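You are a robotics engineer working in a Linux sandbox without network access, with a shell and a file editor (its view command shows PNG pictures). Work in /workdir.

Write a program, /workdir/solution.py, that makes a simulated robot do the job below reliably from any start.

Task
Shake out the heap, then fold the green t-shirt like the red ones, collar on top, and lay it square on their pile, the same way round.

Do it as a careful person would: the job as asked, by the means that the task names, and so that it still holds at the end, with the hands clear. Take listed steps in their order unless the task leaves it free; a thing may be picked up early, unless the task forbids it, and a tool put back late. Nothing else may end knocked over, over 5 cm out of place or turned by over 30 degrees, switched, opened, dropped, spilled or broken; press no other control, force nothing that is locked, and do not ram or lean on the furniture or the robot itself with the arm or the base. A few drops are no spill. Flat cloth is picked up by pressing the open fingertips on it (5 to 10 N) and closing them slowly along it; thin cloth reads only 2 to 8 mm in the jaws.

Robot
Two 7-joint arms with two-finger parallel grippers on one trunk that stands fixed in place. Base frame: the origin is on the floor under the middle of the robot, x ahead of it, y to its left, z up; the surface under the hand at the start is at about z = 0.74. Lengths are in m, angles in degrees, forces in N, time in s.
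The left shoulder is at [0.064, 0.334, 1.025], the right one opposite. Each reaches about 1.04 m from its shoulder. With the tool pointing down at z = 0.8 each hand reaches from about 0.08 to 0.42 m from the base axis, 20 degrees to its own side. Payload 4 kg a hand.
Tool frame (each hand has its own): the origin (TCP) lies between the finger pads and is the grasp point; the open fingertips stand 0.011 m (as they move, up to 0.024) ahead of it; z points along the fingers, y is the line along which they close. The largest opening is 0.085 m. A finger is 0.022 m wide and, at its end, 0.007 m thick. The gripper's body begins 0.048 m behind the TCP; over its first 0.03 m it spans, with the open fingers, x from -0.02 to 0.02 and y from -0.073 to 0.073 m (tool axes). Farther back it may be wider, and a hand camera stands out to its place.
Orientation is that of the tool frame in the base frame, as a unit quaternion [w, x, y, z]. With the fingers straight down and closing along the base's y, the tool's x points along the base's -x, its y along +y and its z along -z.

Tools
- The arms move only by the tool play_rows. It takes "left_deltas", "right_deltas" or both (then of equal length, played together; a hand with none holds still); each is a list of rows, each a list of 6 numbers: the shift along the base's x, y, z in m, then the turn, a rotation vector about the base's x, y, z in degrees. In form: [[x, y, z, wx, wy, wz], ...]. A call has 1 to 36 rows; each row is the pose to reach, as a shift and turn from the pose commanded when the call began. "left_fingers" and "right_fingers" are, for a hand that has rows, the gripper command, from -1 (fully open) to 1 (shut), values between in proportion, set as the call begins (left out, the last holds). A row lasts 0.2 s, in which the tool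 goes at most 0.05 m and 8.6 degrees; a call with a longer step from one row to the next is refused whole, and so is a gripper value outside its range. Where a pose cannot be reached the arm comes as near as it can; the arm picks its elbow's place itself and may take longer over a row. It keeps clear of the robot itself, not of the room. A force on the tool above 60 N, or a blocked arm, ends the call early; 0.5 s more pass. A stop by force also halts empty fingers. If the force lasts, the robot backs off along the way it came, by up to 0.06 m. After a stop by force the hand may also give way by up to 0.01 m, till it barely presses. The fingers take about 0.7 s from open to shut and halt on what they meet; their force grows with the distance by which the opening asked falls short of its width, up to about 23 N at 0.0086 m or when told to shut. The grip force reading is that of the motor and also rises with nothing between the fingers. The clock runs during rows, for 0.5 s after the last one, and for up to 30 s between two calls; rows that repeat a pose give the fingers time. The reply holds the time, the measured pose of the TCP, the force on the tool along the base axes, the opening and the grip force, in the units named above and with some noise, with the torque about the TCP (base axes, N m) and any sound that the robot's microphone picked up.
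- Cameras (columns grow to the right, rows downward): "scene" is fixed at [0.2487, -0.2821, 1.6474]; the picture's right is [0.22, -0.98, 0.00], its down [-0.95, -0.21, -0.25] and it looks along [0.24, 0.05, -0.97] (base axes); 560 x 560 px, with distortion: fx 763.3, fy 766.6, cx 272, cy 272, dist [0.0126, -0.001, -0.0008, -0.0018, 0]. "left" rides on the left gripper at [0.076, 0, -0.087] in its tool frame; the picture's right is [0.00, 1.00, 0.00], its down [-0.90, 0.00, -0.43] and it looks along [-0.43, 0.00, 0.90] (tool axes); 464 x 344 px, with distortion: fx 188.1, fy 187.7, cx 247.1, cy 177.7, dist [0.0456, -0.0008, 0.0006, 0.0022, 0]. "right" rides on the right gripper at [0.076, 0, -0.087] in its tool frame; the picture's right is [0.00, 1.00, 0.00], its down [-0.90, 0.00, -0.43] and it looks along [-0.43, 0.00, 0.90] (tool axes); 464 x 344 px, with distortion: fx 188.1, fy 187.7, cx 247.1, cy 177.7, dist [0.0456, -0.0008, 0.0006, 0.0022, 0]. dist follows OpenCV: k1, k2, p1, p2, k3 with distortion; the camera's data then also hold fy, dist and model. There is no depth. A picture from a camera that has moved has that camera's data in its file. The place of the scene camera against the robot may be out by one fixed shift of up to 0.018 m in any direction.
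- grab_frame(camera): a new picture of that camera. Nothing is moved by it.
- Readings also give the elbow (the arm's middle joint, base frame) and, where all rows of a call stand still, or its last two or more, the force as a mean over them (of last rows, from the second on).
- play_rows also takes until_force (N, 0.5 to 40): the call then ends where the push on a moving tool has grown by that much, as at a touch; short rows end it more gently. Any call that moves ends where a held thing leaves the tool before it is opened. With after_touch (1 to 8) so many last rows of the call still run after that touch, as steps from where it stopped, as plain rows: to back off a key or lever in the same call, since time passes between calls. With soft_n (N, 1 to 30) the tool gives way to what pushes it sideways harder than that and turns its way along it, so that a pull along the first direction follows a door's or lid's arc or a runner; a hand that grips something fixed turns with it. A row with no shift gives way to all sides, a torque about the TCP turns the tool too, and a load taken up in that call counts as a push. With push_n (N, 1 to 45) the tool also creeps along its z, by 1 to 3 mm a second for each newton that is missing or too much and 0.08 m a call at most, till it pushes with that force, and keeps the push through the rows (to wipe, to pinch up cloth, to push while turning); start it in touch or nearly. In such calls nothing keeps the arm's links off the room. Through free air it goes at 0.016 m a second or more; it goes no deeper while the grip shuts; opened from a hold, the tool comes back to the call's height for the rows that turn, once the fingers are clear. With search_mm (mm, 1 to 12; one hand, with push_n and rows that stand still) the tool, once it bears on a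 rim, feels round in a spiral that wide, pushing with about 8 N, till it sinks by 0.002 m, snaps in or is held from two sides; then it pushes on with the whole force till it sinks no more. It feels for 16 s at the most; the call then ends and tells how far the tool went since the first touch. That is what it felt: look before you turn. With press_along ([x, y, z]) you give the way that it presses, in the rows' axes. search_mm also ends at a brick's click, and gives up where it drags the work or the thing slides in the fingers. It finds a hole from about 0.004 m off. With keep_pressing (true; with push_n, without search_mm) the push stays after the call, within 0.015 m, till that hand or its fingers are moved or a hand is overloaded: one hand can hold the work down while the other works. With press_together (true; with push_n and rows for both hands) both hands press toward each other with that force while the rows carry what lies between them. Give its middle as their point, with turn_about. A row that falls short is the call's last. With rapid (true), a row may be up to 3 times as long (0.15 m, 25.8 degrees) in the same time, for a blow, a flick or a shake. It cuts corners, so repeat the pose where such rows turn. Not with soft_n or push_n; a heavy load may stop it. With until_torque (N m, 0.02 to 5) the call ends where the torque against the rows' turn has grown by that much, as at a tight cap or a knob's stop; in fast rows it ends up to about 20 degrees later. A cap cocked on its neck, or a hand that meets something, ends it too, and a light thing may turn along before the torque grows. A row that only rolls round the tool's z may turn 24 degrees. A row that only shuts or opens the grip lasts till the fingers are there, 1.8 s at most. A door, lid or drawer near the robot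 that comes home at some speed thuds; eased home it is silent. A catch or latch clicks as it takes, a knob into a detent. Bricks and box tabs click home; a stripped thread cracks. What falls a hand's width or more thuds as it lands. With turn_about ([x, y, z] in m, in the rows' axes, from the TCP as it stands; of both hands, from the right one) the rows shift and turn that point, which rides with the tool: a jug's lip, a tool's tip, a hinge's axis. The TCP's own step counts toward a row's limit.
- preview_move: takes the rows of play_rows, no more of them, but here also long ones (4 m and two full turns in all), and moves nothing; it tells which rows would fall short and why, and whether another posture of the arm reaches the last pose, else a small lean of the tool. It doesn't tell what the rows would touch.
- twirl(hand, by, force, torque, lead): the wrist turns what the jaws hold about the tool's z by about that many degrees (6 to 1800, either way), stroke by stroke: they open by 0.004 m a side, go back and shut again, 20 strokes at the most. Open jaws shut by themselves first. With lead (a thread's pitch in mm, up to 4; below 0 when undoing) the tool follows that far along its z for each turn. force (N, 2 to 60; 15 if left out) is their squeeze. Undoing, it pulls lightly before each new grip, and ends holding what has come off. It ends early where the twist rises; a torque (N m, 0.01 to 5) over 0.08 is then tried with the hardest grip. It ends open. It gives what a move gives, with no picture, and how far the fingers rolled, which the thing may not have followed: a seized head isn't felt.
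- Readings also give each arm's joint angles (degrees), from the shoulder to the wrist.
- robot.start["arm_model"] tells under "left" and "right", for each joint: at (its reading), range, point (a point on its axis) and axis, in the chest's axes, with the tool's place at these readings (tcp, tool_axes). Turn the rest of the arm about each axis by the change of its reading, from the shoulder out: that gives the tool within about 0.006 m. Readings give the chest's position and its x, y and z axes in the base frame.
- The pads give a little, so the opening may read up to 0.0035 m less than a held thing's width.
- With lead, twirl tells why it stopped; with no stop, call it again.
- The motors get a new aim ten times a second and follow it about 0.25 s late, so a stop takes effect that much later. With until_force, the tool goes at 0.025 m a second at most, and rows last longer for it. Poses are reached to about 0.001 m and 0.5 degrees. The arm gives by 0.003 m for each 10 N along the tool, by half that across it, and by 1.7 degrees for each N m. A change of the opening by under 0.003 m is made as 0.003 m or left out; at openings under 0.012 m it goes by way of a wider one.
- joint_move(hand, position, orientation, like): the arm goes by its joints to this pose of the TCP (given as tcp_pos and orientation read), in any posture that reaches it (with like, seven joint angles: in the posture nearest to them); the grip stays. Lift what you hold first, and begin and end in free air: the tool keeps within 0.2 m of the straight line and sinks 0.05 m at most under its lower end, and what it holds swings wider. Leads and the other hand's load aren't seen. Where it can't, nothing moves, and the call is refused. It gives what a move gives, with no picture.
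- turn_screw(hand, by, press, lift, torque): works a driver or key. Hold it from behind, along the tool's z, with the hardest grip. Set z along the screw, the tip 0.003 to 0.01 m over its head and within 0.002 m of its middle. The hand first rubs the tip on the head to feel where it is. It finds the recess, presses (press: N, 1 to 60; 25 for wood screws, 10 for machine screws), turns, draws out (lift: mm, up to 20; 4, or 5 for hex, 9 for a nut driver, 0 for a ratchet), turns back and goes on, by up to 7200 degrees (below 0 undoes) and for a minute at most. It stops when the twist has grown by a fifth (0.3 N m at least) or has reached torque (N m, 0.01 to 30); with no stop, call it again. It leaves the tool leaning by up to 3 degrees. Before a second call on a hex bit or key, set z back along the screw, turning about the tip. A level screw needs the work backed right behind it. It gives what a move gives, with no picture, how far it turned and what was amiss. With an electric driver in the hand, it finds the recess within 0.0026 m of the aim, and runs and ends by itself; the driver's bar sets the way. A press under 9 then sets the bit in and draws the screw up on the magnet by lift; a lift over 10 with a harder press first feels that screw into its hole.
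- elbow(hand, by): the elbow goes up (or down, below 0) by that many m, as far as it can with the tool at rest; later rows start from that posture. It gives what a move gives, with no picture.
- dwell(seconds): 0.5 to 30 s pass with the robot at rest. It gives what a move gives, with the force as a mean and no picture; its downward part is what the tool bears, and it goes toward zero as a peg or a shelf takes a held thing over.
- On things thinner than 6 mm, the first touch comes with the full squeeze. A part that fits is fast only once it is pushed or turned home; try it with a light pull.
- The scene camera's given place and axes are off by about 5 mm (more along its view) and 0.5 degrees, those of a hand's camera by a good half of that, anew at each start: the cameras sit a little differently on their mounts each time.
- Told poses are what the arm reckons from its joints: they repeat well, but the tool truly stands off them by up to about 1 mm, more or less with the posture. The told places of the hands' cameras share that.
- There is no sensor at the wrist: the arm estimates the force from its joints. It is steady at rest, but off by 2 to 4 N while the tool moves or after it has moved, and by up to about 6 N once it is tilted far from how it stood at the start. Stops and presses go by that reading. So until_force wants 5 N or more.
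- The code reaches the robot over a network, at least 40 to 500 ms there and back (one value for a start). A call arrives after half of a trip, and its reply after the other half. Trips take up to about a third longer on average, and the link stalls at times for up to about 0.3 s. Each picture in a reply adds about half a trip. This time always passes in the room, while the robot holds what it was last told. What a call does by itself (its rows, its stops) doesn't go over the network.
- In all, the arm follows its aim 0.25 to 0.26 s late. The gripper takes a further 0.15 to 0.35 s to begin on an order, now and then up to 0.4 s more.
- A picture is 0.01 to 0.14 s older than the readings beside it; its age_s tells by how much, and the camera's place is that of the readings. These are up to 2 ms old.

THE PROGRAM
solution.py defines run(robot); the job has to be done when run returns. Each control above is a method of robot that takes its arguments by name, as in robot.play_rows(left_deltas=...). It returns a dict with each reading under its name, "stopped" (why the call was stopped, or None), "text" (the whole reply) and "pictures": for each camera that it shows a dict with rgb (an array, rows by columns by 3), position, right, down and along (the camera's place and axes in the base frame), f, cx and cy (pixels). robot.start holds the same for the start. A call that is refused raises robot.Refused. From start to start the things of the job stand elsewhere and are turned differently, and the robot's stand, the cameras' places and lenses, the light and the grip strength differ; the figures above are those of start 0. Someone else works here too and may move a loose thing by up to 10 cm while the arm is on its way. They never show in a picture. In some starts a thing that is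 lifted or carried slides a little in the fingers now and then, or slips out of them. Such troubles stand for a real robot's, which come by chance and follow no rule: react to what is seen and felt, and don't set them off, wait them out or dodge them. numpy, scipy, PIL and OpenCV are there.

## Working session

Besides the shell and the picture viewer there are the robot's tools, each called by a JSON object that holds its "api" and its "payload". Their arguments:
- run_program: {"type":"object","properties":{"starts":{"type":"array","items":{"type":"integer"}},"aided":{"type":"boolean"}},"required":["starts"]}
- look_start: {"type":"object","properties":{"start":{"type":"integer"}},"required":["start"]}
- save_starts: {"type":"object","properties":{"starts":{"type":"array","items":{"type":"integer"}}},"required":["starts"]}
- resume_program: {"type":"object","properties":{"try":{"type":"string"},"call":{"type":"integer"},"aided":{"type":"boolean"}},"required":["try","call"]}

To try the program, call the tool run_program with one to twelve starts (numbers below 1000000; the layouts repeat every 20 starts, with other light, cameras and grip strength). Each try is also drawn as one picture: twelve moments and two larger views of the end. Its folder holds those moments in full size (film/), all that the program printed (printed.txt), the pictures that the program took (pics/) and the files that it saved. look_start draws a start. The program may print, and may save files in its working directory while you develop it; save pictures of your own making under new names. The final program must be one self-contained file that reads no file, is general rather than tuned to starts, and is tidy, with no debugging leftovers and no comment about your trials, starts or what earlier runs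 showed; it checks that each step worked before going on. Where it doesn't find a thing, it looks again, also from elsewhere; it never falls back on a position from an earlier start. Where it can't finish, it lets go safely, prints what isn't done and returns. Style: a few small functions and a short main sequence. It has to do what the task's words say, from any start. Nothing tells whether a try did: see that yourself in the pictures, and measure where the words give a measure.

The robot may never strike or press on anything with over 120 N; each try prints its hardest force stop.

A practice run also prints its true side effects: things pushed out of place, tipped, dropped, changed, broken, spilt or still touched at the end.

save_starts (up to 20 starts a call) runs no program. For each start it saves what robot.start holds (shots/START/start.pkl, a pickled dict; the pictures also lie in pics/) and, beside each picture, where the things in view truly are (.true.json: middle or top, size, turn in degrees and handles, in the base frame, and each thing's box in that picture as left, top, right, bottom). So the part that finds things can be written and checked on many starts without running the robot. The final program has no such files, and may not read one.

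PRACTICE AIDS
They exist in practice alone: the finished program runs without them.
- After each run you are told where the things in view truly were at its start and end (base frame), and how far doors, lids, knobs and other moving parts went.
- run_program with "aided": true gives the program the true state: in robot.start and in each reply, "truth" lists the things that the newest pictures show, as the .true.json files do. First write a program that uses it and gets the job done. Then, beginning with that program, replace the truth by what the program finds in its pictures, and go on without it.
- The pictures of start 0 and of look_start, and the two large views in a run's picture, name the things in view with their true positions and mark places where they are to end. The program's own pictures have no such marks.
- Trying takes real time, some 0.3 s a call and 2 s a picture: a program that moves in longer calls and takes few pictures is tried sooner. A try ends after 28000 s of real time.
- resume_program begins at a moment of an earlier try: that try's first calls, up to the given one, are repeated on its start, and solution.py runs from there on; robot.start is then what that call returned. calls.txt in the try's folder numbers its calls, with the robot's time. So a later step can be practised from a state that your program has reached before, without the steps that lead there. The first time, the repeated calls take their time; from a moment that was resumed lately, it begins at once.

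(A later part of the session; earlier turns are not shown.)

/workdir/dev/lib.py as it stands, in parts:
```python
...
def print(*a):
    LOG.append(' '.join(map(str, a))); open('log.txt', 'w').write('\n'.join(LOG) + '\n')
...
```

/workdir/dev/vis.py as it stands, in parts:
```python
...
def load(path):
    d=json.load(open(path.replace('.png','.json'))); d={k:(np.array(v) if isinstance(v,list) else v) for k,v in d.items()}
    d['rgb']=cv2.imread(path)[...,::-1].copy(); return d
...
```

```bash
cd /workdir; cat dev/mid.py; cat dev/e4.py; cat dev/fit.py
```

```text
YAW = {"left": 125.0, "right": 100.0}

def go(b, **ways):
    """ways: hand=[(xyz, yaw)...]"""
    kw = {k: ways.pop(k) for k in list(ways) if k not in HANDS}
    out = {h: [pose(h, p, y) for p, y in w] for h, w in ways.items()}
    for h, w in ways.items(): YAW[h] = w[-1][1]
    return b.move(**out, **kw)

def turn_to(b, **targets):
    """free move with a yaw change made the long way if needed"""
    kw = {k: targets.pop(k) for k in list(targets) if k not in HANDS}
    ways = {}
    n = max(int(abs(y - YAW[h]) // 80) + 1 for h, (p, y) in targets.items())
    for h, (p, y) in targets.items():
        p0 = b.pose(h)[0]
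        ways[h] = [(p0 + (np.array(p) - p0) * k / n, YAW[h] + (y - YAW[h]) * k / n) for k in range(1, n + 1)]
    return go(b, **ways, **kw)

def grip_pose(h, p, along, yaw_near):
    """along: wanted heading of the pads' faces (tool x); returns yaw, tilt, toward"""
    q = at(p, 0.03); radial = heading(q - SHOULDER[h])
    if lean(h, at(p, 0.10))[0] <= 2:
        return yaw_near + wrap(along - yaw_near, 180), 0.0, radial
    best = None
    for dev in range(-40, 41, 5):
        t, a = lean(h, q, radial + dev)
        cost = abs(wrap(a - along, 180)) + 1.5 * t
        if best is None or cost < best[0]: best = (cost, t, a)
    _, t, a = best
    return a + 180, t, a

def pinch(b, tag, gap=0.04, **spots):
    ways, ups = {}, {}
    for h, (p, along) in spots.items():
        yaw, t, a = grip_pose(h, p, along, 125); R = ori(yaw, t, a)
        q = at(p, 0.007 + 0.011 * np.sin(np.radians(t))) - R.apply([0, 0, 0.022])
        ways[h] = [(q + [0, 0, 0.06], R), (q, R)]; ups[h] = (q + [0, 0, 0.11], yaw)
    turn_to(b, **ups, **{h + "_fingers": cmd(gap) for h in spots})
    b.move(**ways); b.say(tag + " down")
    b.grip(2, **{h: cmd(gap) for h in spots}, push_n=7, press_along=[0, 0, -1]); b.say(tag + " press")
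    b.grip(1, **{h: 1 for h in spots}, push_n=7, press_along=[0, 0, -1]); b.say(tag + " shut")

def shake(b, hands, n=2, amp=0.07):
    rows = [[0, 0, dz, 0, 0, 0] for dz in [amp, amp, 0, 0] * n]
    b.call("play_rows", rapid=True, **{h + "_deltas": rows for h in hands})

def release(b, *hands):
    b.grip(1, **{h: cmd(0.045) for h in hands})
    go(b, **{h: [(b.pose(h)[0] + [0, 0, 0.10], YAW[h])] for h in hands})

def survey(b, tag, y=-0.58, z=1.21):
    left = pose("left", [0.38, 0.05, 1.05], YAW["left"])
    if abs(YAW["right"] - 90) > 150: turn_to(b, right=([0.5, y, 1.0], 150))
    b.move(left=left, right=([0.52, y, z], ori(90, 20, 40))); YAW["right"] = 90
    return b.view("right", tag=tag)

def tip_along(mask, u, inset=0.018):
    P = GRID[mask]; d = P @ u
    far = P[np.argmax(d)]
    near = P[np.linalg.norm(P - far, axis=1) < 0.05]
    v = near.mean(0) - far
    return far + inset * v / np.linalg.norm(v), heading(v)

A = np.array([0.47, -0.30]); U = unit(-84)
def draw_out(b, L=0.46):
    p = b.xy("right"); y = YAW["right"]
    b.move(right=[pose("right", at(p, 0.2), y), pose("right", at(A, L), y, extra=25)]); b.say("hung")
    shake(b, ["right"], 1)
    go(b, right=[(at(A + U * L * 0.5, L * 0.5), (y + 100) / 2), (at(A + U * L, 0.045), 100)]); b.say("laid")

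def carry(b, steps, **kw):
    """steps: (centre xy, heading left->right, span, height)"""
    a0 = heading(b.xy("right") - b.xy("left")); y0 = dict(YAW)
    ways = {h: [(at(np.array(c) + s * unit(a) * D / 2, z), float(np.clip(y0[h] + wrap(a - a0), 10, 270))) for c, a, D, z in steps] for h, s in zip(HANDS, (-1, 1))}
    return go(b, **ways, **kw)

def pair(b):
    l, r = b.xy("left"), b.xy("right")
    return (l + r) / 2, heading(r - l), float(np.linalg.norm(r - l))
def run(robot):
    b = Bot(robot)
    YAW.update(left=0, right=0)
    c = np.array(b.green()["centre"])
    LL = (np.array([0.40, -0.20, 1.12]), ori(10, 10, -60))
    turn_to(b, left=([0.38, 0.02, 1.05], 10), right=([c[0], c[1], 0.92], 100), right_fingers=cmd(0.05))
    b.move(right=([c[0], c[1], 0.826], None)); b.grip(1, right=1); b.say("shut")
    for k in range(5):
        draw_out(b)
        b.move(left=LL); YAW["left"] = 10
        rgb, seen = b.view("left", tag="strip")
        m = biggest(green_of(rgb))
        if m.sum() > 50:
            tip, a = tip_along(m, -U); b.mark(tip)
            D = np.linalg.norm(tip - b.xy("right")); print("strip length", D)
            if D > 0.385: break
        release(b, "right")
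        turn_to(b, left=([0.38, 0.02, 1.05], 10), right=([0.5, -0.6, 1.05], 100))
        rgb, seen = b.view("right", tag="strip")
        tip, a = tip_along(biggest(green_of(rgb)), -U); b.mark(tip)
        pinch(b, "E1", 0.035, right=(tip, a))
    pinch(b, "E2", 0.035, left=(tip, a))
    c, a, D = pair(b); print("span", D)
    carry(b, [(c, a, D, 0.15), ([0.40, -0.50], -86, D, 0.35)]); b.say("diag up")
    shake(b, HANDS, 1)
    carry(b, [([0.66, -0.47], -80, D, 0.04)]); b.say("diag laid")
    release(b, *HANDS)
    survey(b, "diag")
    g = b.green(); S = [np.array(q[:2]) for q in g["own_corners"][2:]]; neck = np.array(g["neck"][:2])
    S.sort(key=lambda p: np.linalg.norm(p - SHOULDER["left"][:2]))
    cen = np.array(g["centre"][:2])
    P = [p + 0.016 * ((neck + cen) / 2 - p) / np.linalg.norm((neck + cen) / 2 - p) for p in S]; b.mark(*P)
    pinch(b, "S", 0.04, left=(P[0], heading(neck - S[0])), right=(P[1], heading(neck - S[1])))
    c, a, D = pair(b); print("span", D)
    D2 = 0.43
    carry(b, [(c, a, D, 0.15), ([0.66, -0.46], -80, D2, 0.42)]); b.say("S up"); b.snap("scene"); print(b.green())
    shake(b, HANDS, 1)
    carry(b, [([0.66, -0.46], -80, D2, 0.36), ([0.36, -0.53], -88, D2, 0.04)]); b.say("S laid")
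    b.snap("left"); b.snap("right")
    release(b, *HANDS)
    survey(b, "flat"); b.snap("scene")
    survey(b, "flat", -0.66, 1.05); survey(b, "flat", -0.46, 1.05); b.say("end")
HALF = [(0, 0.015), (0.03, 0.011), (0.054, 0), (0.062, 0.012), (0.139, 0.043), (0.254, 0.106),
        (0.207, 0.192), (0.158, 0.178), (0.155, 0.418), (0, 0.418)]

def rot(deg):
    c, s = unit(deg)
    return np.array([[c, -s], [s, c]])

def outline_of(half, step=0.01):
    """Points (down the shirt, across it) and outward normals of a mirrored outline."""
    ring = np.array([(d, a) for a, d in half] + [(d, -a) for a, d in half[-2::-1]])
    run = np.r_[0, np.cumsum(np.linalg.norm(np.diff(ring, axis=0), axis=1))]
    s = np.linspace(0, run[-1], int(run[-1] / step), endpoint=False)
    along = lambda t: np.c_[[np.interp(t % run[-1], run, ring[:, k]) for k in (0, 1)]].T
    t = along(s + 0.005) - along(s - 0.005)
    return along(s), np.c_[-t[:, 1], t[:, 0]] / np.linalg.norm(t, axis=1)[:, None]

SHAPE, SHAPE_N = outline_of(HALF)

def edge_of(mask):
    """Border points of a mask on the table, with outward normals."""
    c = max(cv2.findContours(mask.astype(np.uint8), cv2.RETR_EXTERNAL, cv2.CHAIN_APPROX_NONE)[0], key=len)[:, 0]
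    p = ndimage.gaussian_filter1d(GRID[c[:, 1], c[:, 0]], 1.5, axis=0, mode="wrap")
    t = np.roll(p, -3, 0) - np.roll(p, 3, 0)
    n = np.c_[t[:, 1], -t[:, 0]] / (np.linalg.norm(t, axis=1)[:, None] + 1e-9)
    return p + n * RES / 2, n

class Fit:
    """The flat shirt's outline laid on a mask: collar at origin, hem toward heading."""
    def __init__(s, origin, head, tree):
        s.origin, s.head = np.array(origin, float), head
        for reach in (0.025, 0.02, 0.015, 0.012, 0.01, 0.01):
            p, n = s.place(SHAPE), SHAPE_N @ rot(s.head).T
            d, i = tree.query(np.c_[p, 0.02 * n])
            w = np.exp(-(d / reach) ** 2)
            arm = p - s.place([0.2, 0])
            J = np.c_[n, arm[:, 0] * n[:, 1] - arm[:, 1] * n[:, 0]]
            e = ((tree.data[i, :2] - p) * n).sum(1)
            x = np.linalg.solve(J.T @ (J * w[:, None]) + np.diag([0.1, 0.1, 0.003]), J.T @ (w * e))
            mid = s.place([0.2, 0]) + x[:2]
            s.head += np.degrees(x[2]); s.origin = mid - 0.2 * unit(s.head)
        d, _ = tree.query(np.c_[s.place(SHAPE), 0.02 * SHAPE_N @ rot(s.head).T])
        s.match = np.exp(-(d / 0.016) ** 2)
    def place(s, q): return s.origin + np.asarray(q) @ rot(s.head).T
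    def local(s, p): return (np.asarray(p) - s.origin) @ rot(s.head)
    def near(s, q, r=0.05): return float(s.match[np.linalg.norm(SHAPE - q, axis=1) < r].mean())

def fit_shirt(mask):
    p, n = edge_of(mask)
    tree = cKDTree(np.c_[p, 0.02 * n])
    na, ns = np.arctan2(n[::3, 1], n[::3, 0]), np.arctan2(SHAPE_N[:, 1], SHAPE_N[:, 0])
    corner = p.mean(0) - 0.5; votes = []
    for head in range(0, 360, 5):
        i, j = np.nonzero(np.cos(na[:, None] - ns - np.radians(head)) > 0.95)
        o = p[::3][i] - SHAPE[j] @ rot(head).T
        h = ndimage.gaussian_filter(np.histogram2d(*(o - corner).T, 125, [[0, 1], [0, 1]])[0], 1)
        k = np.unravel_index(h.argmax(), h.shape)
        votes.append((h.max(), head, corner + (np.array(k) + 0.5) / 125))
    fits = [Fit(o, head, tree) for _, head, o in sorted(votes, key=lambda v: -v[0])[:24]]
    body = GRID[mask][::20]
    for f in fits:
        f.outside = 1 - np.mean([cv2.pointPolygonTest(SHAPE.astype(np.float32), tuple(q), False) > 0 for q in f.local(body)])
        f.score = f.match.mean() - 0.5 * f.outside
    return max(fits, key=lambda f: f.score)
```

```bash
cd /workdir; cat dev/kin.py dev/fake.py dev/vis.py dev/mont.py dev/tv.py dev/tpile.py dev/tfit.py
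```

```text
import numpy as np, pickle
from scipy.spatial.transform import Rotation as Rot
from scipy.optimize import least_squares
from lib import ori
S=pickle.load(open('/workdir/shots/0/start.pkl','rb')); M=S['arm_model']; CH=np.array([0,0,1.025])
def fk(h,q,full=False):
    m=M[h]; R=np.eye(3); t=np.zeros(3); pts=[]; axs=[]
    for a,p,d in zip(np.array(m['axis']),np.array(m['point']),np.radians(np.array(q)-m['at'])):
        a=a/np.linalg.norm(a); pts.append(R@p+t+CH); axs.append(R@a)
        K=np.array([[0,-a[2],a[1]],[a[2],0,-a[0]],[-a[1],a[0],0]]); Q=np.eye(3)+np.sin(d)*K+(1-np.cos(d))*K@K
        t=t+R@(p-Q@p); R=R@Q
    P=R@m['tcp']+t+CH; O=R@np.array(m['tool_axes']).T
    return (P,O,np.array(pts),np.array(axs)) if full else (P,O)
def ik(h,p,R,q0,iters=60):
    q=np.array(q0,float); lo,hi=np.array(M[h]['range']).T; Rm=R.as_matrix()
    for i in range(iters):
        P,O,pts,axs=fk(h,q,True)
        e=np.r_[p-P,0.3*Rot.from_matrix(Rm@O.T).as_rotvec()]
        if np.linalg.norm(e)<3e-4: break
        J=np.vstack([np.cross(axs,P-pts).T,0.3*axs.T])
        act=np.ones(7,bool)
        for k in range(3):
            Ja=J*act; dq=np.degrees(Ja.T@np.linalg.solve(Ja@Ja.T+1e-4*np.eye(6),e))
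            bad=((q>=hi-1e-6)&(dq>0))|((q<=lo+1e-6)&(dq<0))
            if not bad.any(): break
            act&=~bad
        dq*=min(1,10/max(abs(dq).max(),1e-9)); q=np.clip(q+dq,lo,hi)
    return q,np.linalg.norm(e)
def follow(h,way,q0,verbose=True):
    q=np.array(q0,float); P,O=fk(h,q); cur=(P,Rot.from_matrix(O))
    for p,R in way:
        p=np.array(p,float); rv=(R*cur[1].inv()).as_rotvec(); n=max(1,int(max(np.linalg.norm(p-cur[0])/0.04,np.linalg.norm(rv)/0.14))+1); worst=0
        for k in range(1,n+1):
            q,e=ik(h,cur[0]+(p-cur[0])*k/n,Rot.from_rotvec(rv*k/n)*cur[1],q,15); worst=max(worst,e)
        cur=(p,R)
        if verbose: print(h,p,'err %.3f worst %.3f'%(e,worst),q.round(0),'elbow',fk(h,q,True)[2][3].round(2))
    return q
if __name__=='__main__':
    print(fk('left',[36.2, 22.7, -6.7, 39.8, 2.8, 117.4, 138.9]))
    for h in M:
        P,O,pts,axs=fk(h,M[h]['at'],True); print(np.linalg.norm(pts[3]-pts[1]),np.linalg.norm(pts[5]-pts[3]),np.linalg.norm(pts[5]-P))
    follow('right',[([.45,-.38,.76],ori(0)),([.45,-.38,1.0],ori(90)),([.45,-.38,1.1],ori(180)),([.5,-.35,1.45],ori(180,70,0)),([.55,-.35,1.55],ori(180,90,0))],S['right_joint angles'])
    follow('right',[([.45,-.38,.76],ori(0)),([.45,-.38,1.1],ori(0)),([.55,-.35,1.45],ori(0,70,0)),([.6,-.35,1.55],ori(0,90,0))],S['right_joint angles'])
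    follow('left',[([.45,0,1.1],ori(90)),([.45,0,1.1],ori(90,60,-90)),([.45,0.1,1.15],ori(90,110,-90)),([.45,-.35,.85],ori(90,80,-75))],S['left_joint angles'])
    follow('left',[([.45,0,1.1],ori(0)),([.4,0.1,1.1],ori(-40,65,-40)),([.4,0.1,1.1],ori(-60,65,-60))],S['left_joint angles'])
"""Kinematic stand-in for dry runs: catches coding errors only."""
import pickle,sys,json,numpy as np,os
from scipy.spatial.transform import Rotation as Rot
class Fake:
    class Refused(Exception): pass
    def __init__(s,n=0):
        s.start=pickle.load(open(f'/workdir/shots/{n}/start.pkl','rb')); s.start['truth']=json.load(open(f'/workdir/shots/{n}/pics/000_left.true.json'))['things']; s.s=dict(s.start)
    def play_rows(s,**kw):
        s.s=dict(s.s)
        for h in ('left','right'):
            rows=kw.get(h+'_deltas')
            if rows is None: continue
            rows=np.array(rows,float); assert 1<=len(rows)<=36
            d=np.diff(np.vstack([np.zeros(6),rows]),axis=0); k=3 if kw.get('rapid') else 1
            assert np.linalg.norm(d[:,:3],axis=1).max()<=0.0501*k
            Rs=Rot.from_rotvec(np.vstack([np.zeros(3),rows[:,3:]]),degrees=True); assert np.degrees((Rs[1:]*Rs[:-1].inv()).magnitude()).max()<=8.6*k
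            w,x,y,z=s.s[h+'_orientation']; q=(Rs[-1]*Rot.from_quat([x,y,z,w])).as_quat()
            s.s[h+'_orientation']=[q[3],*q[:3]]; s.s[h+'_tcp_pos']=list(np.array(s.s[h+'_tcp_pos'])+rows[-1,:3])
            if h+'_fingers' in kw: s.s[h+'_finger_gap']=max(0.004,(1-kw[h+'_fingers'])*0.0425)
        s.s['time']+=0.5+0.2*len(rows if rows is not None else kw['left_deltas']); return s.s
    def grab_frame(s,camera): return s.s
if __name__=='__main__':
    os.makedirs('/tmp/dry',exist_ok=True); os.chdir('/tmp/dry'); g={}; exec(open('/workdir/solution.py').read(),g); f=Fake(); g['run'](f); print('dry ok',f.s['time'])
import numpy as np, cv2, json
def load(path):
    d=json.load(open(path.replace('.png','.json'))); d={k:(np.array(v) if isinstance(v,list) else v) for k,v in d.items()}
    d['rgb']=cv2.imread(path)[...,::-1].copy(); return d
def project(pic,P):
    P=np.asarray(P,float); q=(P-pic['position'])@np.array([pic['right'],pic['down'],pic['along']]).T
    z=np.maximum(q[...,2],1e-3); x,y=q[...,0]/z,q[...,1]/z; k1,k2,p1,p2,k3=pic['dist']; r2=np.minimum(x*x+y*y,9)
    g=1+k1*r2+k2*r2*r2
    return np.stack([pic['cx']+pic['f']*(x*g+2*p1*x*y+p2*(r2+2*x*x)),pic['cy']+pic['fy']*(y*g+p1*(r2+2*y*y)+2*p2*x*y)],-1)
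def top(pic,z=0.74,x=(0.1,1.1),y=(-1.1,0.5),res=0.002,grid=True):
    X,Y=np.meshgrid(np.arange(x[1],x[0],-res),np.arange(y[1],y[0],-res),indexing='ij')
    uv=project(pic,np.stack([X,Y,np.full_like(X,z)],-1)).astype(np.float32)
    im=cv2.remap(pic['rgb'],uv[...,0],uv[...,1],cv2.INTER_CUBIC)[...,::-1].copy()
    if grid:
        for gx in np.arange(np.ceil(x[0]*10)/10,x[1],0.1):
            cv2.putText(im,'%.1f'%gx,(0,int((x[1]-gx)/res)),0,0.4,(255,0,0),1)
            for gy in np.arange(np.ceil(y[0]*10)/10,y[1],0.1):
                cv2.drawMarker(im,(int(round((y[1]-gy)/res)),int(round((x[1]-gx)/res))),(255,0,0),cv2.MARKER_CROSS,5)
        for gy in np.arange(np.ceil(y[0]*10)/10,y[1],0.1): cv2.putText(im,'%.1f'%gy,(int((y[1]-gy)/res)-10,10),0,0.4,(255,0,0),1)
    return im
import sys,cv2,numpy as np,glob,os
def mont(files,out,cols=4,w=464):
    ims=[]
    for f in files:
        m=cv2.imread(f); s=min(w/m.shape[1],(w*344/464)/m.shape[0]) if not os.environ.get('SQ') else min(w/m.shape[1],w/m.shape[0])
        m=cv2.resize(m,None,fx=s,fy=s,interpolation=cv2.INTER_AREA if s<1 else cv2.INTER_CUBIC)
        c=np.zeros((int(w*344/464)+1 if not os.environ.get('SQ') else w+1,w+1,3),np.uint8); c[:m.shape[0],:m.shape[1]]=m
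        p=f.split('/'); run=[x for x in p if 'start' in x]
        cv2.putText(c,(run[0] if run else '')+' '+p[-1][:-4],(3,14),0,0.45,(255,0,0),1); ims.append(c)
    while len(ims)%cols: ims.append(np.zeros_like(ims[0]))
    cv2.imwrite(out,np.vstack([np.hstack(ims[i:i+cols]) for i in range(0,len(ims),cols)]))
if __name__=='__main__':
    mont([f for f in sys.argv[3:] if '/000_' not in f],'/tmp/a.png',int(sys.argv[1]),int(sys.argv[2]))
import sys,cv2,numpy as np,glob,os
# usage: tv.py scale run-glob [name filters...]
sc=float(sys.argv[1]); rows=[]
for d in sorted(glob.glob('/workdir/runs/'+sys.argv[2]),key=lambda d:int(d.split('start')[-1])):
    fs=[f for f in sorted(glob.glob(d+'/v[0-9]*.png')) if len(sys.argv)<4 or any(k in os.path.basename(f) for k in sys.argv[3:])]
    ims=[]
    for f in fs:
        m=cv2.imread(f)[90:450,int(os.environ.get('C0',220)):int(os.environ.get('C1',650))]; m=cv2.resize(m,None,fx=sc,fy=sc,interpolation=cv2.INTER_AREA if sc<1 else cv2.INTER_CUBIC)
        cv2.putText(m,d.split('start')[-1]+' '+os.path.basename(f)[:-4],(3,14),0,0.45,(255,255,255),1); ims.append(m)
    if ims: rows.append(ims)
cols=int(os.environ.get('COLS',0))
if cols:
    a=sum(rows,[]); rows=[a[i:i+cols] for i in range(0,len(a),cols)]
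n=max(map(len,rows)); cv2.imwrite('/tmp/a.png',np.vstack([np.hstack(r+[np.zeros_like(r[0])]*(n-len(r))) for r in rows]))
import sys,glob,os,builtins,json
os.chdir('/tmp')
exec(open('/workdir/dev/lib.py').read()); exec(open('/workdir/dev/fit.py').read())
print=builtins.print
def red_of(rgb):
    r, g, b = cv2.GaussianBlur(rgb.astype(np.float32), (0, 0), 0.8).transpose(2, 0, 1)
    return (r > 1.6 * g + 3) & (b > 0.85 * g)
ims=[]
for i in range(20):
    s=pickle.load(open(f'/workdir/shots/{i}/start.pkl','rb')); pic=s['pictures']['left']
    T=[t for t in json.load(open(f'/workdir/shots/{i}/pics/000_left.true.json'))['things'] if 'red t' in t['name']]
    rgb,seen=plan_view(pic,0.778); m=biggest(red_of(rgb))
    P=GRID[m]; (cx,cy),(w,h),a=cv2.minAreaRect((P*1000).astype(np.float32))
    if w<h: w,h,a=h,w,a+90
    a=wrap(a,180); t=T[0]
    c=rgb[ndimage.binary_erosion(m,iterations=5)]; col=np.median(c,0)
    print(i,'dc',np.round(np.array([cx,cy])-np.array(t['centre'][:2])*1000),'da',round(a-t['yaw']-90,1),round(w),round(h),'low',np.round((np.array(T[-1]['centre'][:2])-t['centre'][:2])@rot(t['yaw']+90)*1000),T[-1]['yaw']-t['yaw'],col,np.median(rgb[250:300,520:560].reshape(-1,3),0))
    im=rgb[...,::-1].copy(); cv2.drawContours(im,cv2.findContours(m.astype(np.uint8),cv2.RETR_EXTERNAL,1)[0],-1,(255,255,0),1)
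    for t in T[:1]:
        q=np.array([[1,1],[1,-1],[-1,-1],[-1,1]])*[.1145,.0945]@rot(t['yaw']+90).T+t['centre'][:2]
        cv2.polylines(im,[np.array([pix(p) for p in q])],True,(0,255,0),1)
    ims.append(im[80:450,40:380])
cv2.imwrite('/tmp/a.png',np.vstack([np.hstack(ims[i:i+5]) for i in range(0,10,5)]))
import sys,glob,os,builtins
os.chdir('/tmp')
exec(open('/workdir/dev/lib.py').read()); exec(open('/workdir/dev/fit.py').read())
ims=[]
for f in sum([sorted(glob.glob('/workdir/runs/'+g)) for g in sys.argv[1:]],[]):
    im=cv2.imread(f); m=biggest(green_of(im[...,::-1]))
    if m.sum()<200: continue
    t=time.time(); F=fit_shirt(m); t=time.time()-t
    for q,w in zip(F.place(SHAPE),F.match): cv2.circle(im,pix(q),1,(0,int(255*w),int(255*(1-w))),-1)
    im=im[90:450,260:620].copy()
    cv2.putText(im,f.split('runs/')[1].replace('start','')[:-4],(3,14),0,0.45,(255,255,255),1)
    cv2.putText(im,'m%.2f o%.2f a%.3f t%.1f'%(F.match.mean(),F.outside,m.sum()*RES**2,t),(3,30),0,0.5,(255,0,0),1); ims.append(im)
while len(ims)%5: ims.append(ims[0]*0)
cv2.imwrite('/tmp/a.png',np.vstack([np.hstack(ims[i:i+5]) for i in range(0,len(ims),5)]))
```

View /workdir/start0/pics/000_scene.png

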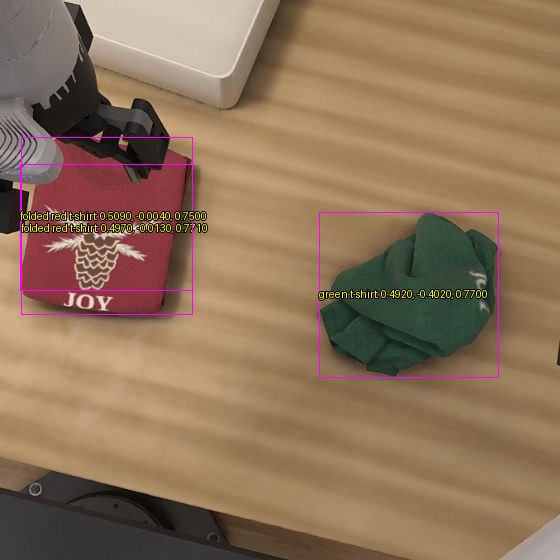

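```bash
cd /workdir; ls runs/006_start0 runs/006_start0/pics; cat runs/006_start0/log.txt | cut -c1-220; cat shots/0/pics/000_scene.true.json | head -120; python dev/tv.py 0.6 '006_*' diag flat; ls -la /tmp/a.png
```

```text
runs/006_start0:
calls.txt
film
film.png
log.txt
pics
printed.txt
solution.py
v01_strip.png
v02_strip.png
v03_strip.png
v04_diag.png
v05_flat.png
v06_flat.png
v07_flat.png

runs/006_start0/pics:
000_left.json
000_left.png
000_right.json
000_right.png
000_scene.json
000_scene.png
010_left.json
010_left.png
015_right.json
015_right.png
027_left.json
027_left.png
042_right.json
042_right.png
050_scene.json
050_scene.png
054_left.json
054_left.png
055_right.json
055_right.png
060_right.json
060_right.png
061_scene.json
061_scene.png
063_right.json
063_right.png
065_right.json
065_right.png
shut t=10.1 real=76 | l [0.38 0.02 1.05] gap 0.0851 F [1.2, -1.5, -0.1] | r [ 0.492 -0.402  0.827] gap 0.0043 F [0.5, 1.7, -0.4]
hung t=12.7 real=109 | l [0.38 0.02 1.05] gap 0.0851 F [1.6, 0.0, 0.1] | r [ 0.47 -0.3   1.2 ] gap 0.0043 F [1.2, -0.6, -0.9]
laid t=17.6 real=168 | l [0.38 0.02 1.05] gap 0.0851 F [-0.9, 1.3, 1.2] | r [ 0.518 -0.757  0.785] gap 0.0043 F [-0.4, 2.3, 1.0]
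   truth [[0.52, -0.598, 0.777], [0.488, -0.59, 0.776], [0.479, -0.517, 0.741], [0.583, -0.582, 0.741]] [0.497, -0.576, 0.749] 0.26
strip length 0.22863448286075633
   truth [[0.52, -0.597, 0.776], [0.488, -0.59, 0.777], [0.478, -0.517, 0.741], [0.583, -0.582, 0.741]] [0.497, -0.576, 0.749] 0.26
E1 down t=29.5 real=249 | l [0.379 0.018 1.05 ] gap 0.0851 F [1.3, -0.7, -1.8] | r [ 0.477 -0.529  0.769] gap 0.0353 F [-0.5, 1.7, 0.1]
E1 press t=30.6 real=260 | l [0.379 0.018 1.05 ] gap 0.0851 F [1.2, -0.7, -1.8] | r [ 0.477 -0.529  0.766] gap 0.0356 F [-0.4, 1.9, 4.1]
E1 shut t=32.0 real=276 | l [0.379 0.019 1.05 ] gap 0.0851 F [1.2, -0.6, -1.8] | r [ 0.478 -0.529  0.766] gap 0.0036 F [-0.8, -0.1, 7.6]
hung t=35.0 real=309 | l [0.379 0.018 1.05 ] gap 0.0851 F [1.0, 1.1, -1.1] | r [ 0.469 -0.299  1.197] gap 0.0033 F [1.9, 0.1, -2.2]
laid t=40.7 real=369 | l [0.379 0.018 1.05 ] gap 0.0851 F [0.6, 0.2, 0.5] | r [ 0.518 -0.757  0.786] gap 0.0033 F [1.1, 1.5, -0.6]
   truth [[0.466, -0.377, 0.757], [0.457, -0.485, 0.741], [0.517, -0.749, 0.761], [0.477, -0.355, 0.753]] [0.511, -0.563, 0.764] 0.37
strip length 0.38841796469960116
E2 down t=48.6 real=446 | l [ 0.485 -0.361  0.77 ] gap 0.0347 F [-1.1, -0.9, -1.3] | r [ 0.518 -0.757  0.786] gap 0.0033 F [0.2, 0.5, -0.1]
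E2 press t=49.7 real=455 | l [ 0.485 -0.362  0.766] gap 0.0353 F [-0.3, 0.4, 2.9] | r [ 0.518 -0.757  0.786] gap 0.0033 F [0.2, 0.5, 0.0]
E2 shut t=52.1 real=483 | l [ 0.484 -0.364  0.767] gap 0.0040 F [-0.2, 0.1, 7.2] | r [ 0.518 -0.757  0.786] gap 0.0033 F [-0.6, 0.4, 0.2]
span 0.39392702369855265
  short left 0.01 0.9 [63.3, 45.0, 2.4, 35.7, -1.7, 80.1, 12.7]
diag up t=55.1 real=518 | l [ 0.387 -0.3    1.081] gap 0.0040 F [-0.9, -0.2, -0.6] | r [ 0.414 -0.698  1.089] gap 0.0033 F [0.0, 0.5, 1.0]
diag laid t=61.8 real=597 | l [ 0.626 -0.276  0.78 ] gap 0.0040 F [0.4, 1.2, -1.0] | r [ 0.694 -0.663  0.78 ] gap 0.0033 F [-0.2, 1.0, -0.6]
   truth [[0.401, -0.383, 0.745], [0.402, -0.656, 0.744], [0.697, -0.664, 0.766], [0.63, -0.266, 0.754]] [0.651, -0.482, 0.747] 0.64
S down t=72.5 real=651 | l [ 0.627 -0.27   0.773] gap 0.0399 F [-1.8, -0.9, -0.2] | r [ 0.689 -0.65   0.769] gap 0.0403 F [0.3, 2.2, 0.5]
S press t=73.5 real=666 | l [ 0.626 -0.27   0.766] gap 0.0403 F [0.3, 1.1, 0.3] | r [ 0.69  -0.65   0.768] gap 0.0409 F [-1.8, 1.7, 4.8]
S shut t=76.0 real=704 | l [ 0.628 -0.27   0.766] gap 0.0040 F [-0.9, 1.0, 4.8] | r [ 0.69  -0.651  0.77 ] gap 0.0040 F [-2.1, 0.0, 5.7]
span 0.38602603539139685
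S up t=78.5 real=736 | l [ 0.621 -0.248  1.152] gap 0.0040 F [1.6, -1.8, -1.3] | r [ 0.696 -0.669  1.156] gap 0.0036 F [0.3, 3.6, -1.3]
{'name': 'green t-shirt', 'centre': [0.671, -0.489, 1.033], 'corners': [[0.625, -0.236, 1.14], [0.685, -0.719, 1.141], [0.729, -0.705, 1.135], [0.625, -0.236, 1.14]], 'top_z': 1.156, 'own_corners': [[0.636, -0.323, 0.826
S laid t=85.4 real=809 | l [ 0.353 -0.316  0.781] gap 0.0040 F [0.0, -3.2, 0.3] | r [ 0.367 -0.744  0.779] gap 0.0036 F [1.1, 5.5, 0.8]
   truth [[0.644, -0.365, 0.753], [0.661, -0.662, 0.743], [0.373, -0.786, 0.755], [0.332, -0.314, 0.754]] [0.4, -0.553, 0.746] 0.74
   truth [[0.644, -0.365, 0.753], [0.661, -0.662, 0.743], [0.373, -0.786, 0.755], [0.332, -0.314, 0.754]] [0.4, -0.553, 0.746] 0.74
   truth [[0.644, -0.365, 0.753], [0.661, -0.662, 0.743], [0.373, -0.786, 0.755], [0.332, -0.314, 0.754]] [0.4, -0.553, 0.746] 0.74
end t=97.8 real=857 | l [0.38  0.05  1.049] gap 0.0455 F [-0.3, 1.5, 0.4] | r [ 0.52  -0.461  1.049] gap 0.0449 F [0.2, 0.9, -0.6]
{"time_s": 0.0, "things": [{"name": "green t-shirt", "centre": [0.492, -0.402, 0.77], "corners": [[0.396, -0.385, 0.743], [0.505, -0.491, 0.749], [0.6, -0.404, 0.751], [0.451, -0.289, 0.748]], "top_z": 0.838, "own_corners": [[0.562, -0.394, 0.742], [0.507, -0.401, 0.741], [0.455, -0.301, 0.741], [0.551, -0.478, 0.741]], "lies_open": 0.2, "neck": [0.405, -0.376, 0.744], "box": [319, 212, 498, 377]}, {"name": "folded red t-shirt", "centre": [0.497, -0.013, 0.771], "size": [0.189, 0.229, 0.021], "yaw": -83.0, "tilt": 0, "foot_top_z": [0.761, 0.782], "box": [21, 137, 192, 314]}, {"name": "folded red t-shirt", "centre": [0.509, -0.004, 0.75], "size": [0.189, 0.229, 0.021], "yaw": -86.0, "tilt": 0, "foot_top_z": [0.738, 0.762], "box": [20, 164, 192, 290]}]}-rw-r--r-- 1 agent agent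 1234670 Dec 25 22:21 /tmp/a.png
```

View /tmp/a.png

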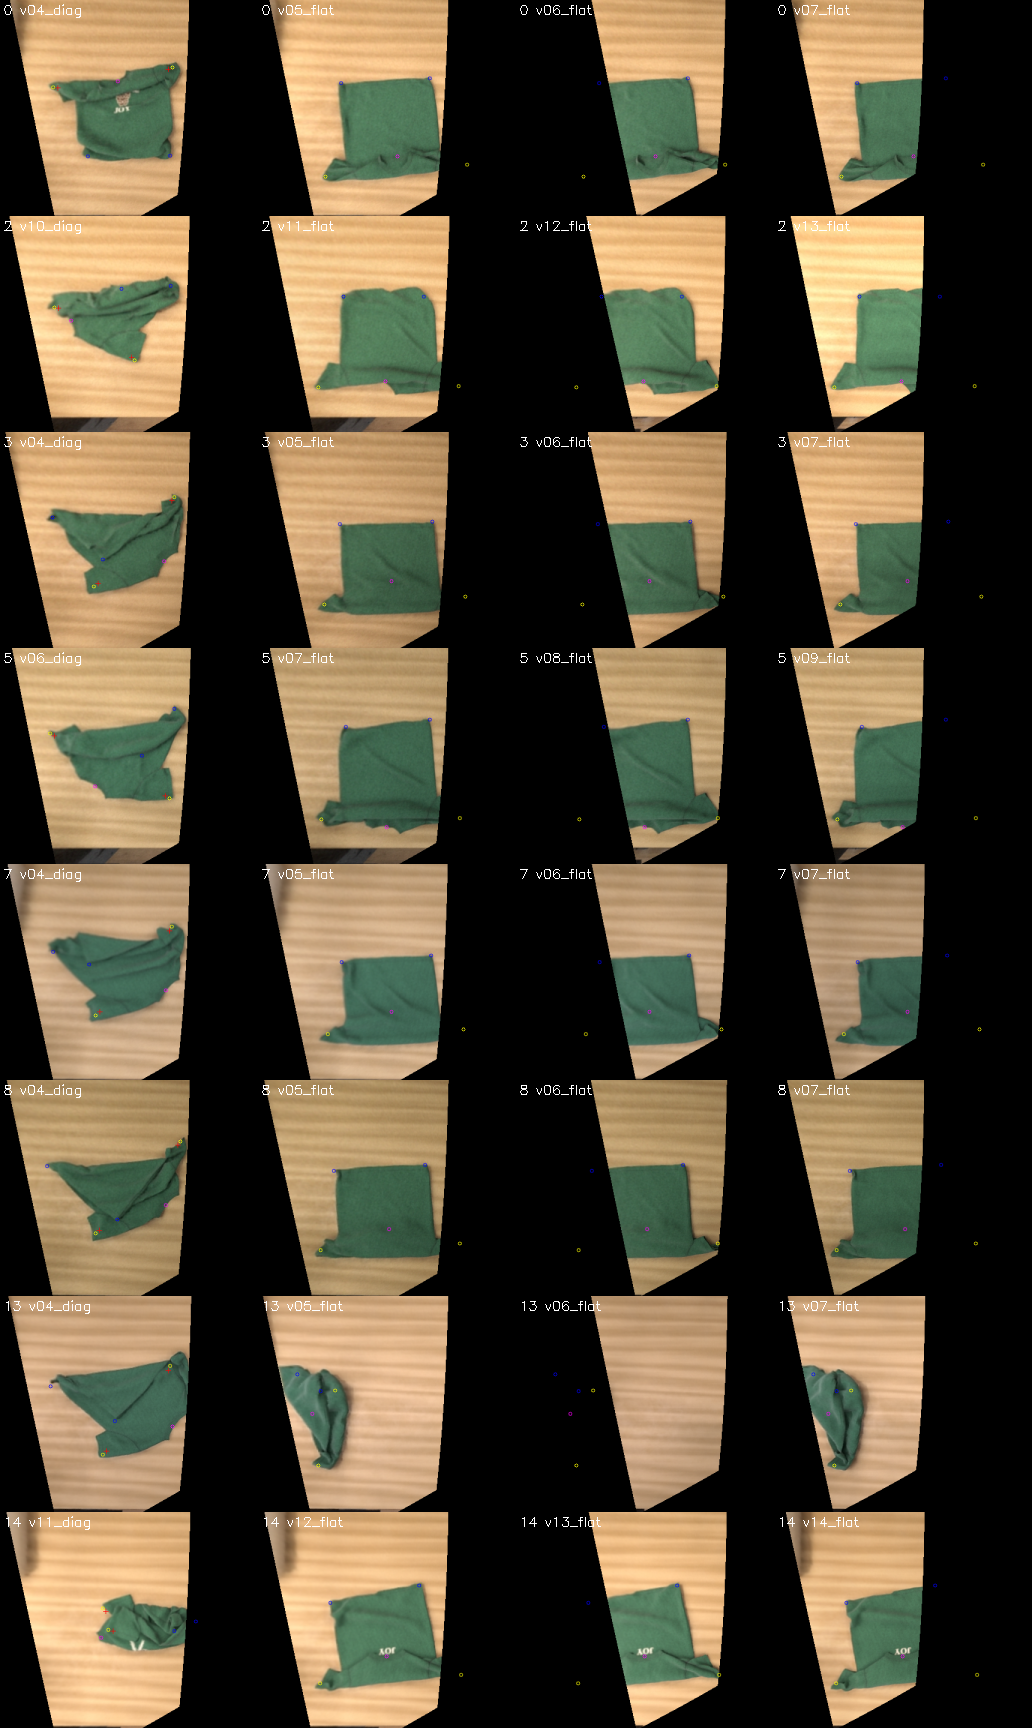

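```bash
cd /workdir; head -30 runs/006_start0/calls.txt | cut -c1-150; tail -18 runs/006_start0/calls.txt | cut -c1-150; cat > solution.py <<'E'
import time
def run(robot):
    print(time.time(), robot.start["time"])
    robot.dwell(seconds=4)
    print(time.time())
E
```

```text
1 3.4 s play_rows
2 4.4 s play_rows
3 10.1 s play_rows
4 12.7 s play_rows
5 14.2 s play_rows
6 17.6 s play_rows
7 20.1 s play_rows
8 20.2 s grab_frame
9 21.8 s play_rows
10 23.1 s play_rows
11 25.6 s play_rows
12 25.7 s grab_frame
13 27.4 s play_rows
14 29.5 s play_rows
15 30.6 s play_rows
16 32.0 s play_rows
17 35.0 s play_rows
18 36.5 s play_rows
19 40.7 s play_rows
20 43.2 s play_rows
21 43.3 s grab_frame
22 46.5 s play_rows
23 48.6 s play_rows
24 49.7 s play_rows
25 52.1 s play_rows
26 55.1 s play_rows
27 59.2 s play_rows
28 61.8 s play_rows
29 63.7 s play_rows
30 64.9 s play_rows
34 72.5 s play_rows
35 73.5 s play_rows
36 76.0 s play_rows
37 78.5 s play_rows
38 78.7 s grab_frame
39 81.8 s play_rows
40 85.4 s play_rows
41 85.6 s grab_frame
42 85.8 s grab_frame
43 87.3 s play_rows
44 89.3 s play_rows
45 92.5 s play_rows
46 92.6 s grab_frame
47 92.9 s grab_frame
48 95.1 s play_rows
49 95.3 s grab_frame
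50 97.8 s play_rows
51 97.9 s grab_frame
```

{"api": "resume_program", "payload": {"try": "006_start0", "call": 2}}

```text
start 0: the program ran to its end; ended at 9 s after 1 calls; force stops 0; side effects: shirt is still touched; picture: runs/007_start0/film.png
truly, at the start (base frame, m): green t-shirt middle [0.492, -0.402, 0.77], its own corners (two of the hem, then the upper outer ends) [[0.562, -0.394, 0.742], [0.507, -0.401, 0.741], [0.455, -0.301, 0.741], [0.551, -0.478, 0.741]], the middle of its top edge [0.405, -0.376, 0.744], 20% lying open; folded red t-shirt middle [0.497, -0.013, 0.771], turned -83.0 degrees; folded red t-shirt middle [0.509, -0.004, 0.75], turned -86.0 degrees
truly, at the end (base frame, m): green t-shirt middle [0.492, -0.403, 0.768], its own corners (two of the hem, then the upper outer ends) [[0.562, -0.394, 0.742], [0.507, -0.401, 0.741], [0.455, -0.301, 0.741], [0.551, -0.478, 0.741]], the middle of its top edge [0.404, -0.376, 0.744], 20% lying open; folded red t-shirt middle [0.497, -0.013, 0.771], turned -83.0 degrees; folded red t-shirt middle [0.509, -0.004, 0.75], turned -86.0 degrees; address label middle [0.408, 0.26, 0.815], turned -90.0 degrees; label feeder middle [0.451, 0.26, 0.777], turned -90.0 degrees
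1798237434.8836646 4.4
1798237456.4097135
```

{"api": "resume_program", "payload": {"try": "006_start3", "call": 2}}

```text
start 3: the program ran to its end; ended at 9 s after 1 calls; force stops 0; side effects: shirt is still touched; picture: runs/008_start3/film.png
truly, at the start (base frame, m): green t-shirt middle [0.491, -0.303, 0.77], its own corners (two of the hem, then the upper outer ends) [[0.562, -0.295, 0.742], [0.507, -0.301, 0.741], [0.455, -0.201, 0.741], [0.551, -0.378, 0.741]], the middle of its top edge [0.405, -0.276, 0.744], 20% lying open; folded red t-shirt middle [0.46, 0.074, 0.771], turned -97.0 degrees; folded red t-shirt middle [0.47, 0.071, 0.75], turned -99.0 degrees
truly, at the end (base frame, m): green t-shirt middle [0.491, -0.303, 0.768], its own corners (two of the hem, then the upper outer ends) [[0.562, -0.295, 0.742], [0.507, -0.301, 0.741], [0.455, -0.201, 0.741], [0.551, -0.378, 0.741]], the middle of its top edge [0.404, -0.276, 0.744], 20% lying open; folded red t-shirt middle [0.46, 0.074, 0.771], turned -97.0 degrees; folded red t-shirt middle [0.47, 0.071, 0.75], turned -99.0 degrees; label feeder middle [0.451, 0.36, 0.777], turned -90.0 degrees
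1798237507.744104 4.6
1798237531.5752718
```

```bash
cd /workdir; python dev/mont.py 3 620 shots/0/pics/000_right.png runs/006_start0/pics/054_left.png runs/006_start0/pics/055_right.png runs/006_start0/pics/063_right.png runs/006_start0/pics/065_right.png runs/006_start3/pics/06[0-9]_right.png; cp shots/0/pics/000_right.png /tmp/r0.png;  python dev/mont.py 3 620 /tmp/r0.png runs/006_start0/pics/054_left.png runs/006_start0/pics/055_right.png runs/006_start0/pics/06[035]_right.png
python - <<'E'
import json,pickle,glob
for i in range(20):
    T={}
    for f in glob.glob(f'/workdir/shots/{i}/pics/000_*.true.json'):
        for t in json.load(open(f))['things']: T.setdefault(t['name'],t)
    s=pickle.load(open(f'/workdir/shots/{i}/start.pkl','rb'))
    b=[t for n,t in T.items() if 'basket' in n]
    print(i,s['left_tcp_pos'],s['right_tcp_pos'],T['green t-shirt']['centre'][:2],T['folded red t-shirt']['centre'][:2],T['folded red t-shirt']['yaw']+90,[(t['centre'],t['size'],t['yaw']) for t in b])
E
```

```text
0 [0.4523, -0.083, 1.106] [0.3992, -0.5492, 1.0141] [0.492, -0.402] [0.497, -0.013] 7.0 []
1 [0.3723, -0.0482, 0.98] [0.403, -0.4771, 1.0923] [0.491, -0.403] [0.429, 0.011] 20.0 []
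2 [0.5439, -0.01, 1.064] [0.4456, -0.4941, 1.0361] [0.559, -0.327] [0.489, 0.053] 0.0 [([0.844, 0.08, 0.782], [0.32, 0.25, 0.085], -83.0)]
3 [0.4524, -0.0817, 1.0624] [0.4064, -0.4827, 1.1055] [0.491, -0.303] [0.46, 0.074] -7.0 []
4 [0.5419, -0.0406, 1.07] [0.3402, -0.5076, 1.0435] [0.609, -0.427] [0.58, -0.047] 28.0 []
5 [0.3742, -0.0389, 0.98] [0.4059, -0.4779, 1.0899] [0.559, -0.277] [0.485, 0.101] 15.0 []
6 [0.3758, -0.0139, 1.0977] [0.4834, -0.5382, 1.0118] [0.609, -0.277] [0.493, 0.029] 25.0 []
7 [0.3742, -0.0378, 1.0507] [0.4738, -0.5844, 1.0348] [0.491, -0.403] [0.408, 0.059] -6.0 []
8 [0.3733, -0.0497, 0.9808] [0.458, -0.5586, 1.0805] [0.492, -0.302] [0.435, 0.06] -10.0 []
9 [0.5337, -0.1018, 1.0226] [0.4361, -0.5307, 1.1105] [0.509, -0.377] [0.377, -0.014] 25.0 [([0.801, -0.035, 0.782], [0.32, 0.25, 0.085], -76.0)]
10 [0.373, -0.0448, 1.0388] [0.4647, -0.4939, 1.1107] [0.509, -0.377] [0.465, -0.105] -9.0 []
11 [0.5428, -0.027, 1.0882] [0.4902, -0.5709, 1.0005] [0.492, -0.402] [0.419, -0.084] 21.0 [([0.83, 0.048, 0.782], [0.32, 0.25, 0.085], -91.0)]
12 [0.3752, -0.0265, 1.0417] [0.4399, -0.5937, 1.0713] [0.542, -0.352] [0.522, 0.028] 1.0 []
13 [0.376, -0.0043, 1.0878] [0.4733, -0.5854, 1.0137] [0.509, -0.327] [0.406, 0.107] 11.0 []
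14 [0.3742, -0.0398, 1.0285] [0.3628, -0.5441, 1.0513] [0.509, -0.377] [0.447, -0.019] -9.0 []
15 [0.3758, -0.0189, 1.1094] [0.3876, -0.462, 1.1105] [0.492, -0.402] [0.388, -0.062] -8.0 []
16 [0.453, -0.0804, 1.0255] [0.4486, -0.6039, 1.0367] [0.541, -0.453] [0.513, -0.075] 19.0 []
17 [0.4543, -0.0713, 1.0588] [0.4724, -0.586, 1.0453] [0.491, -0.353] [0.419, -0.031] -7.0 [([0.78, 0.023, 0.782], [0.32, 0.25, 0.085], -81.0)]
18 [0.3734, -0.0447, 1.093] [0.5147, -0.5491, 1.0336] [0.509, -0.377] [0.43, -0.078] 30.0 []
19 [0.4536, -0.073, 1.0949] [0.269, -0.3725, 1.093] [0.491, -0.403] [0.438, -0.008] 5.0 []
```

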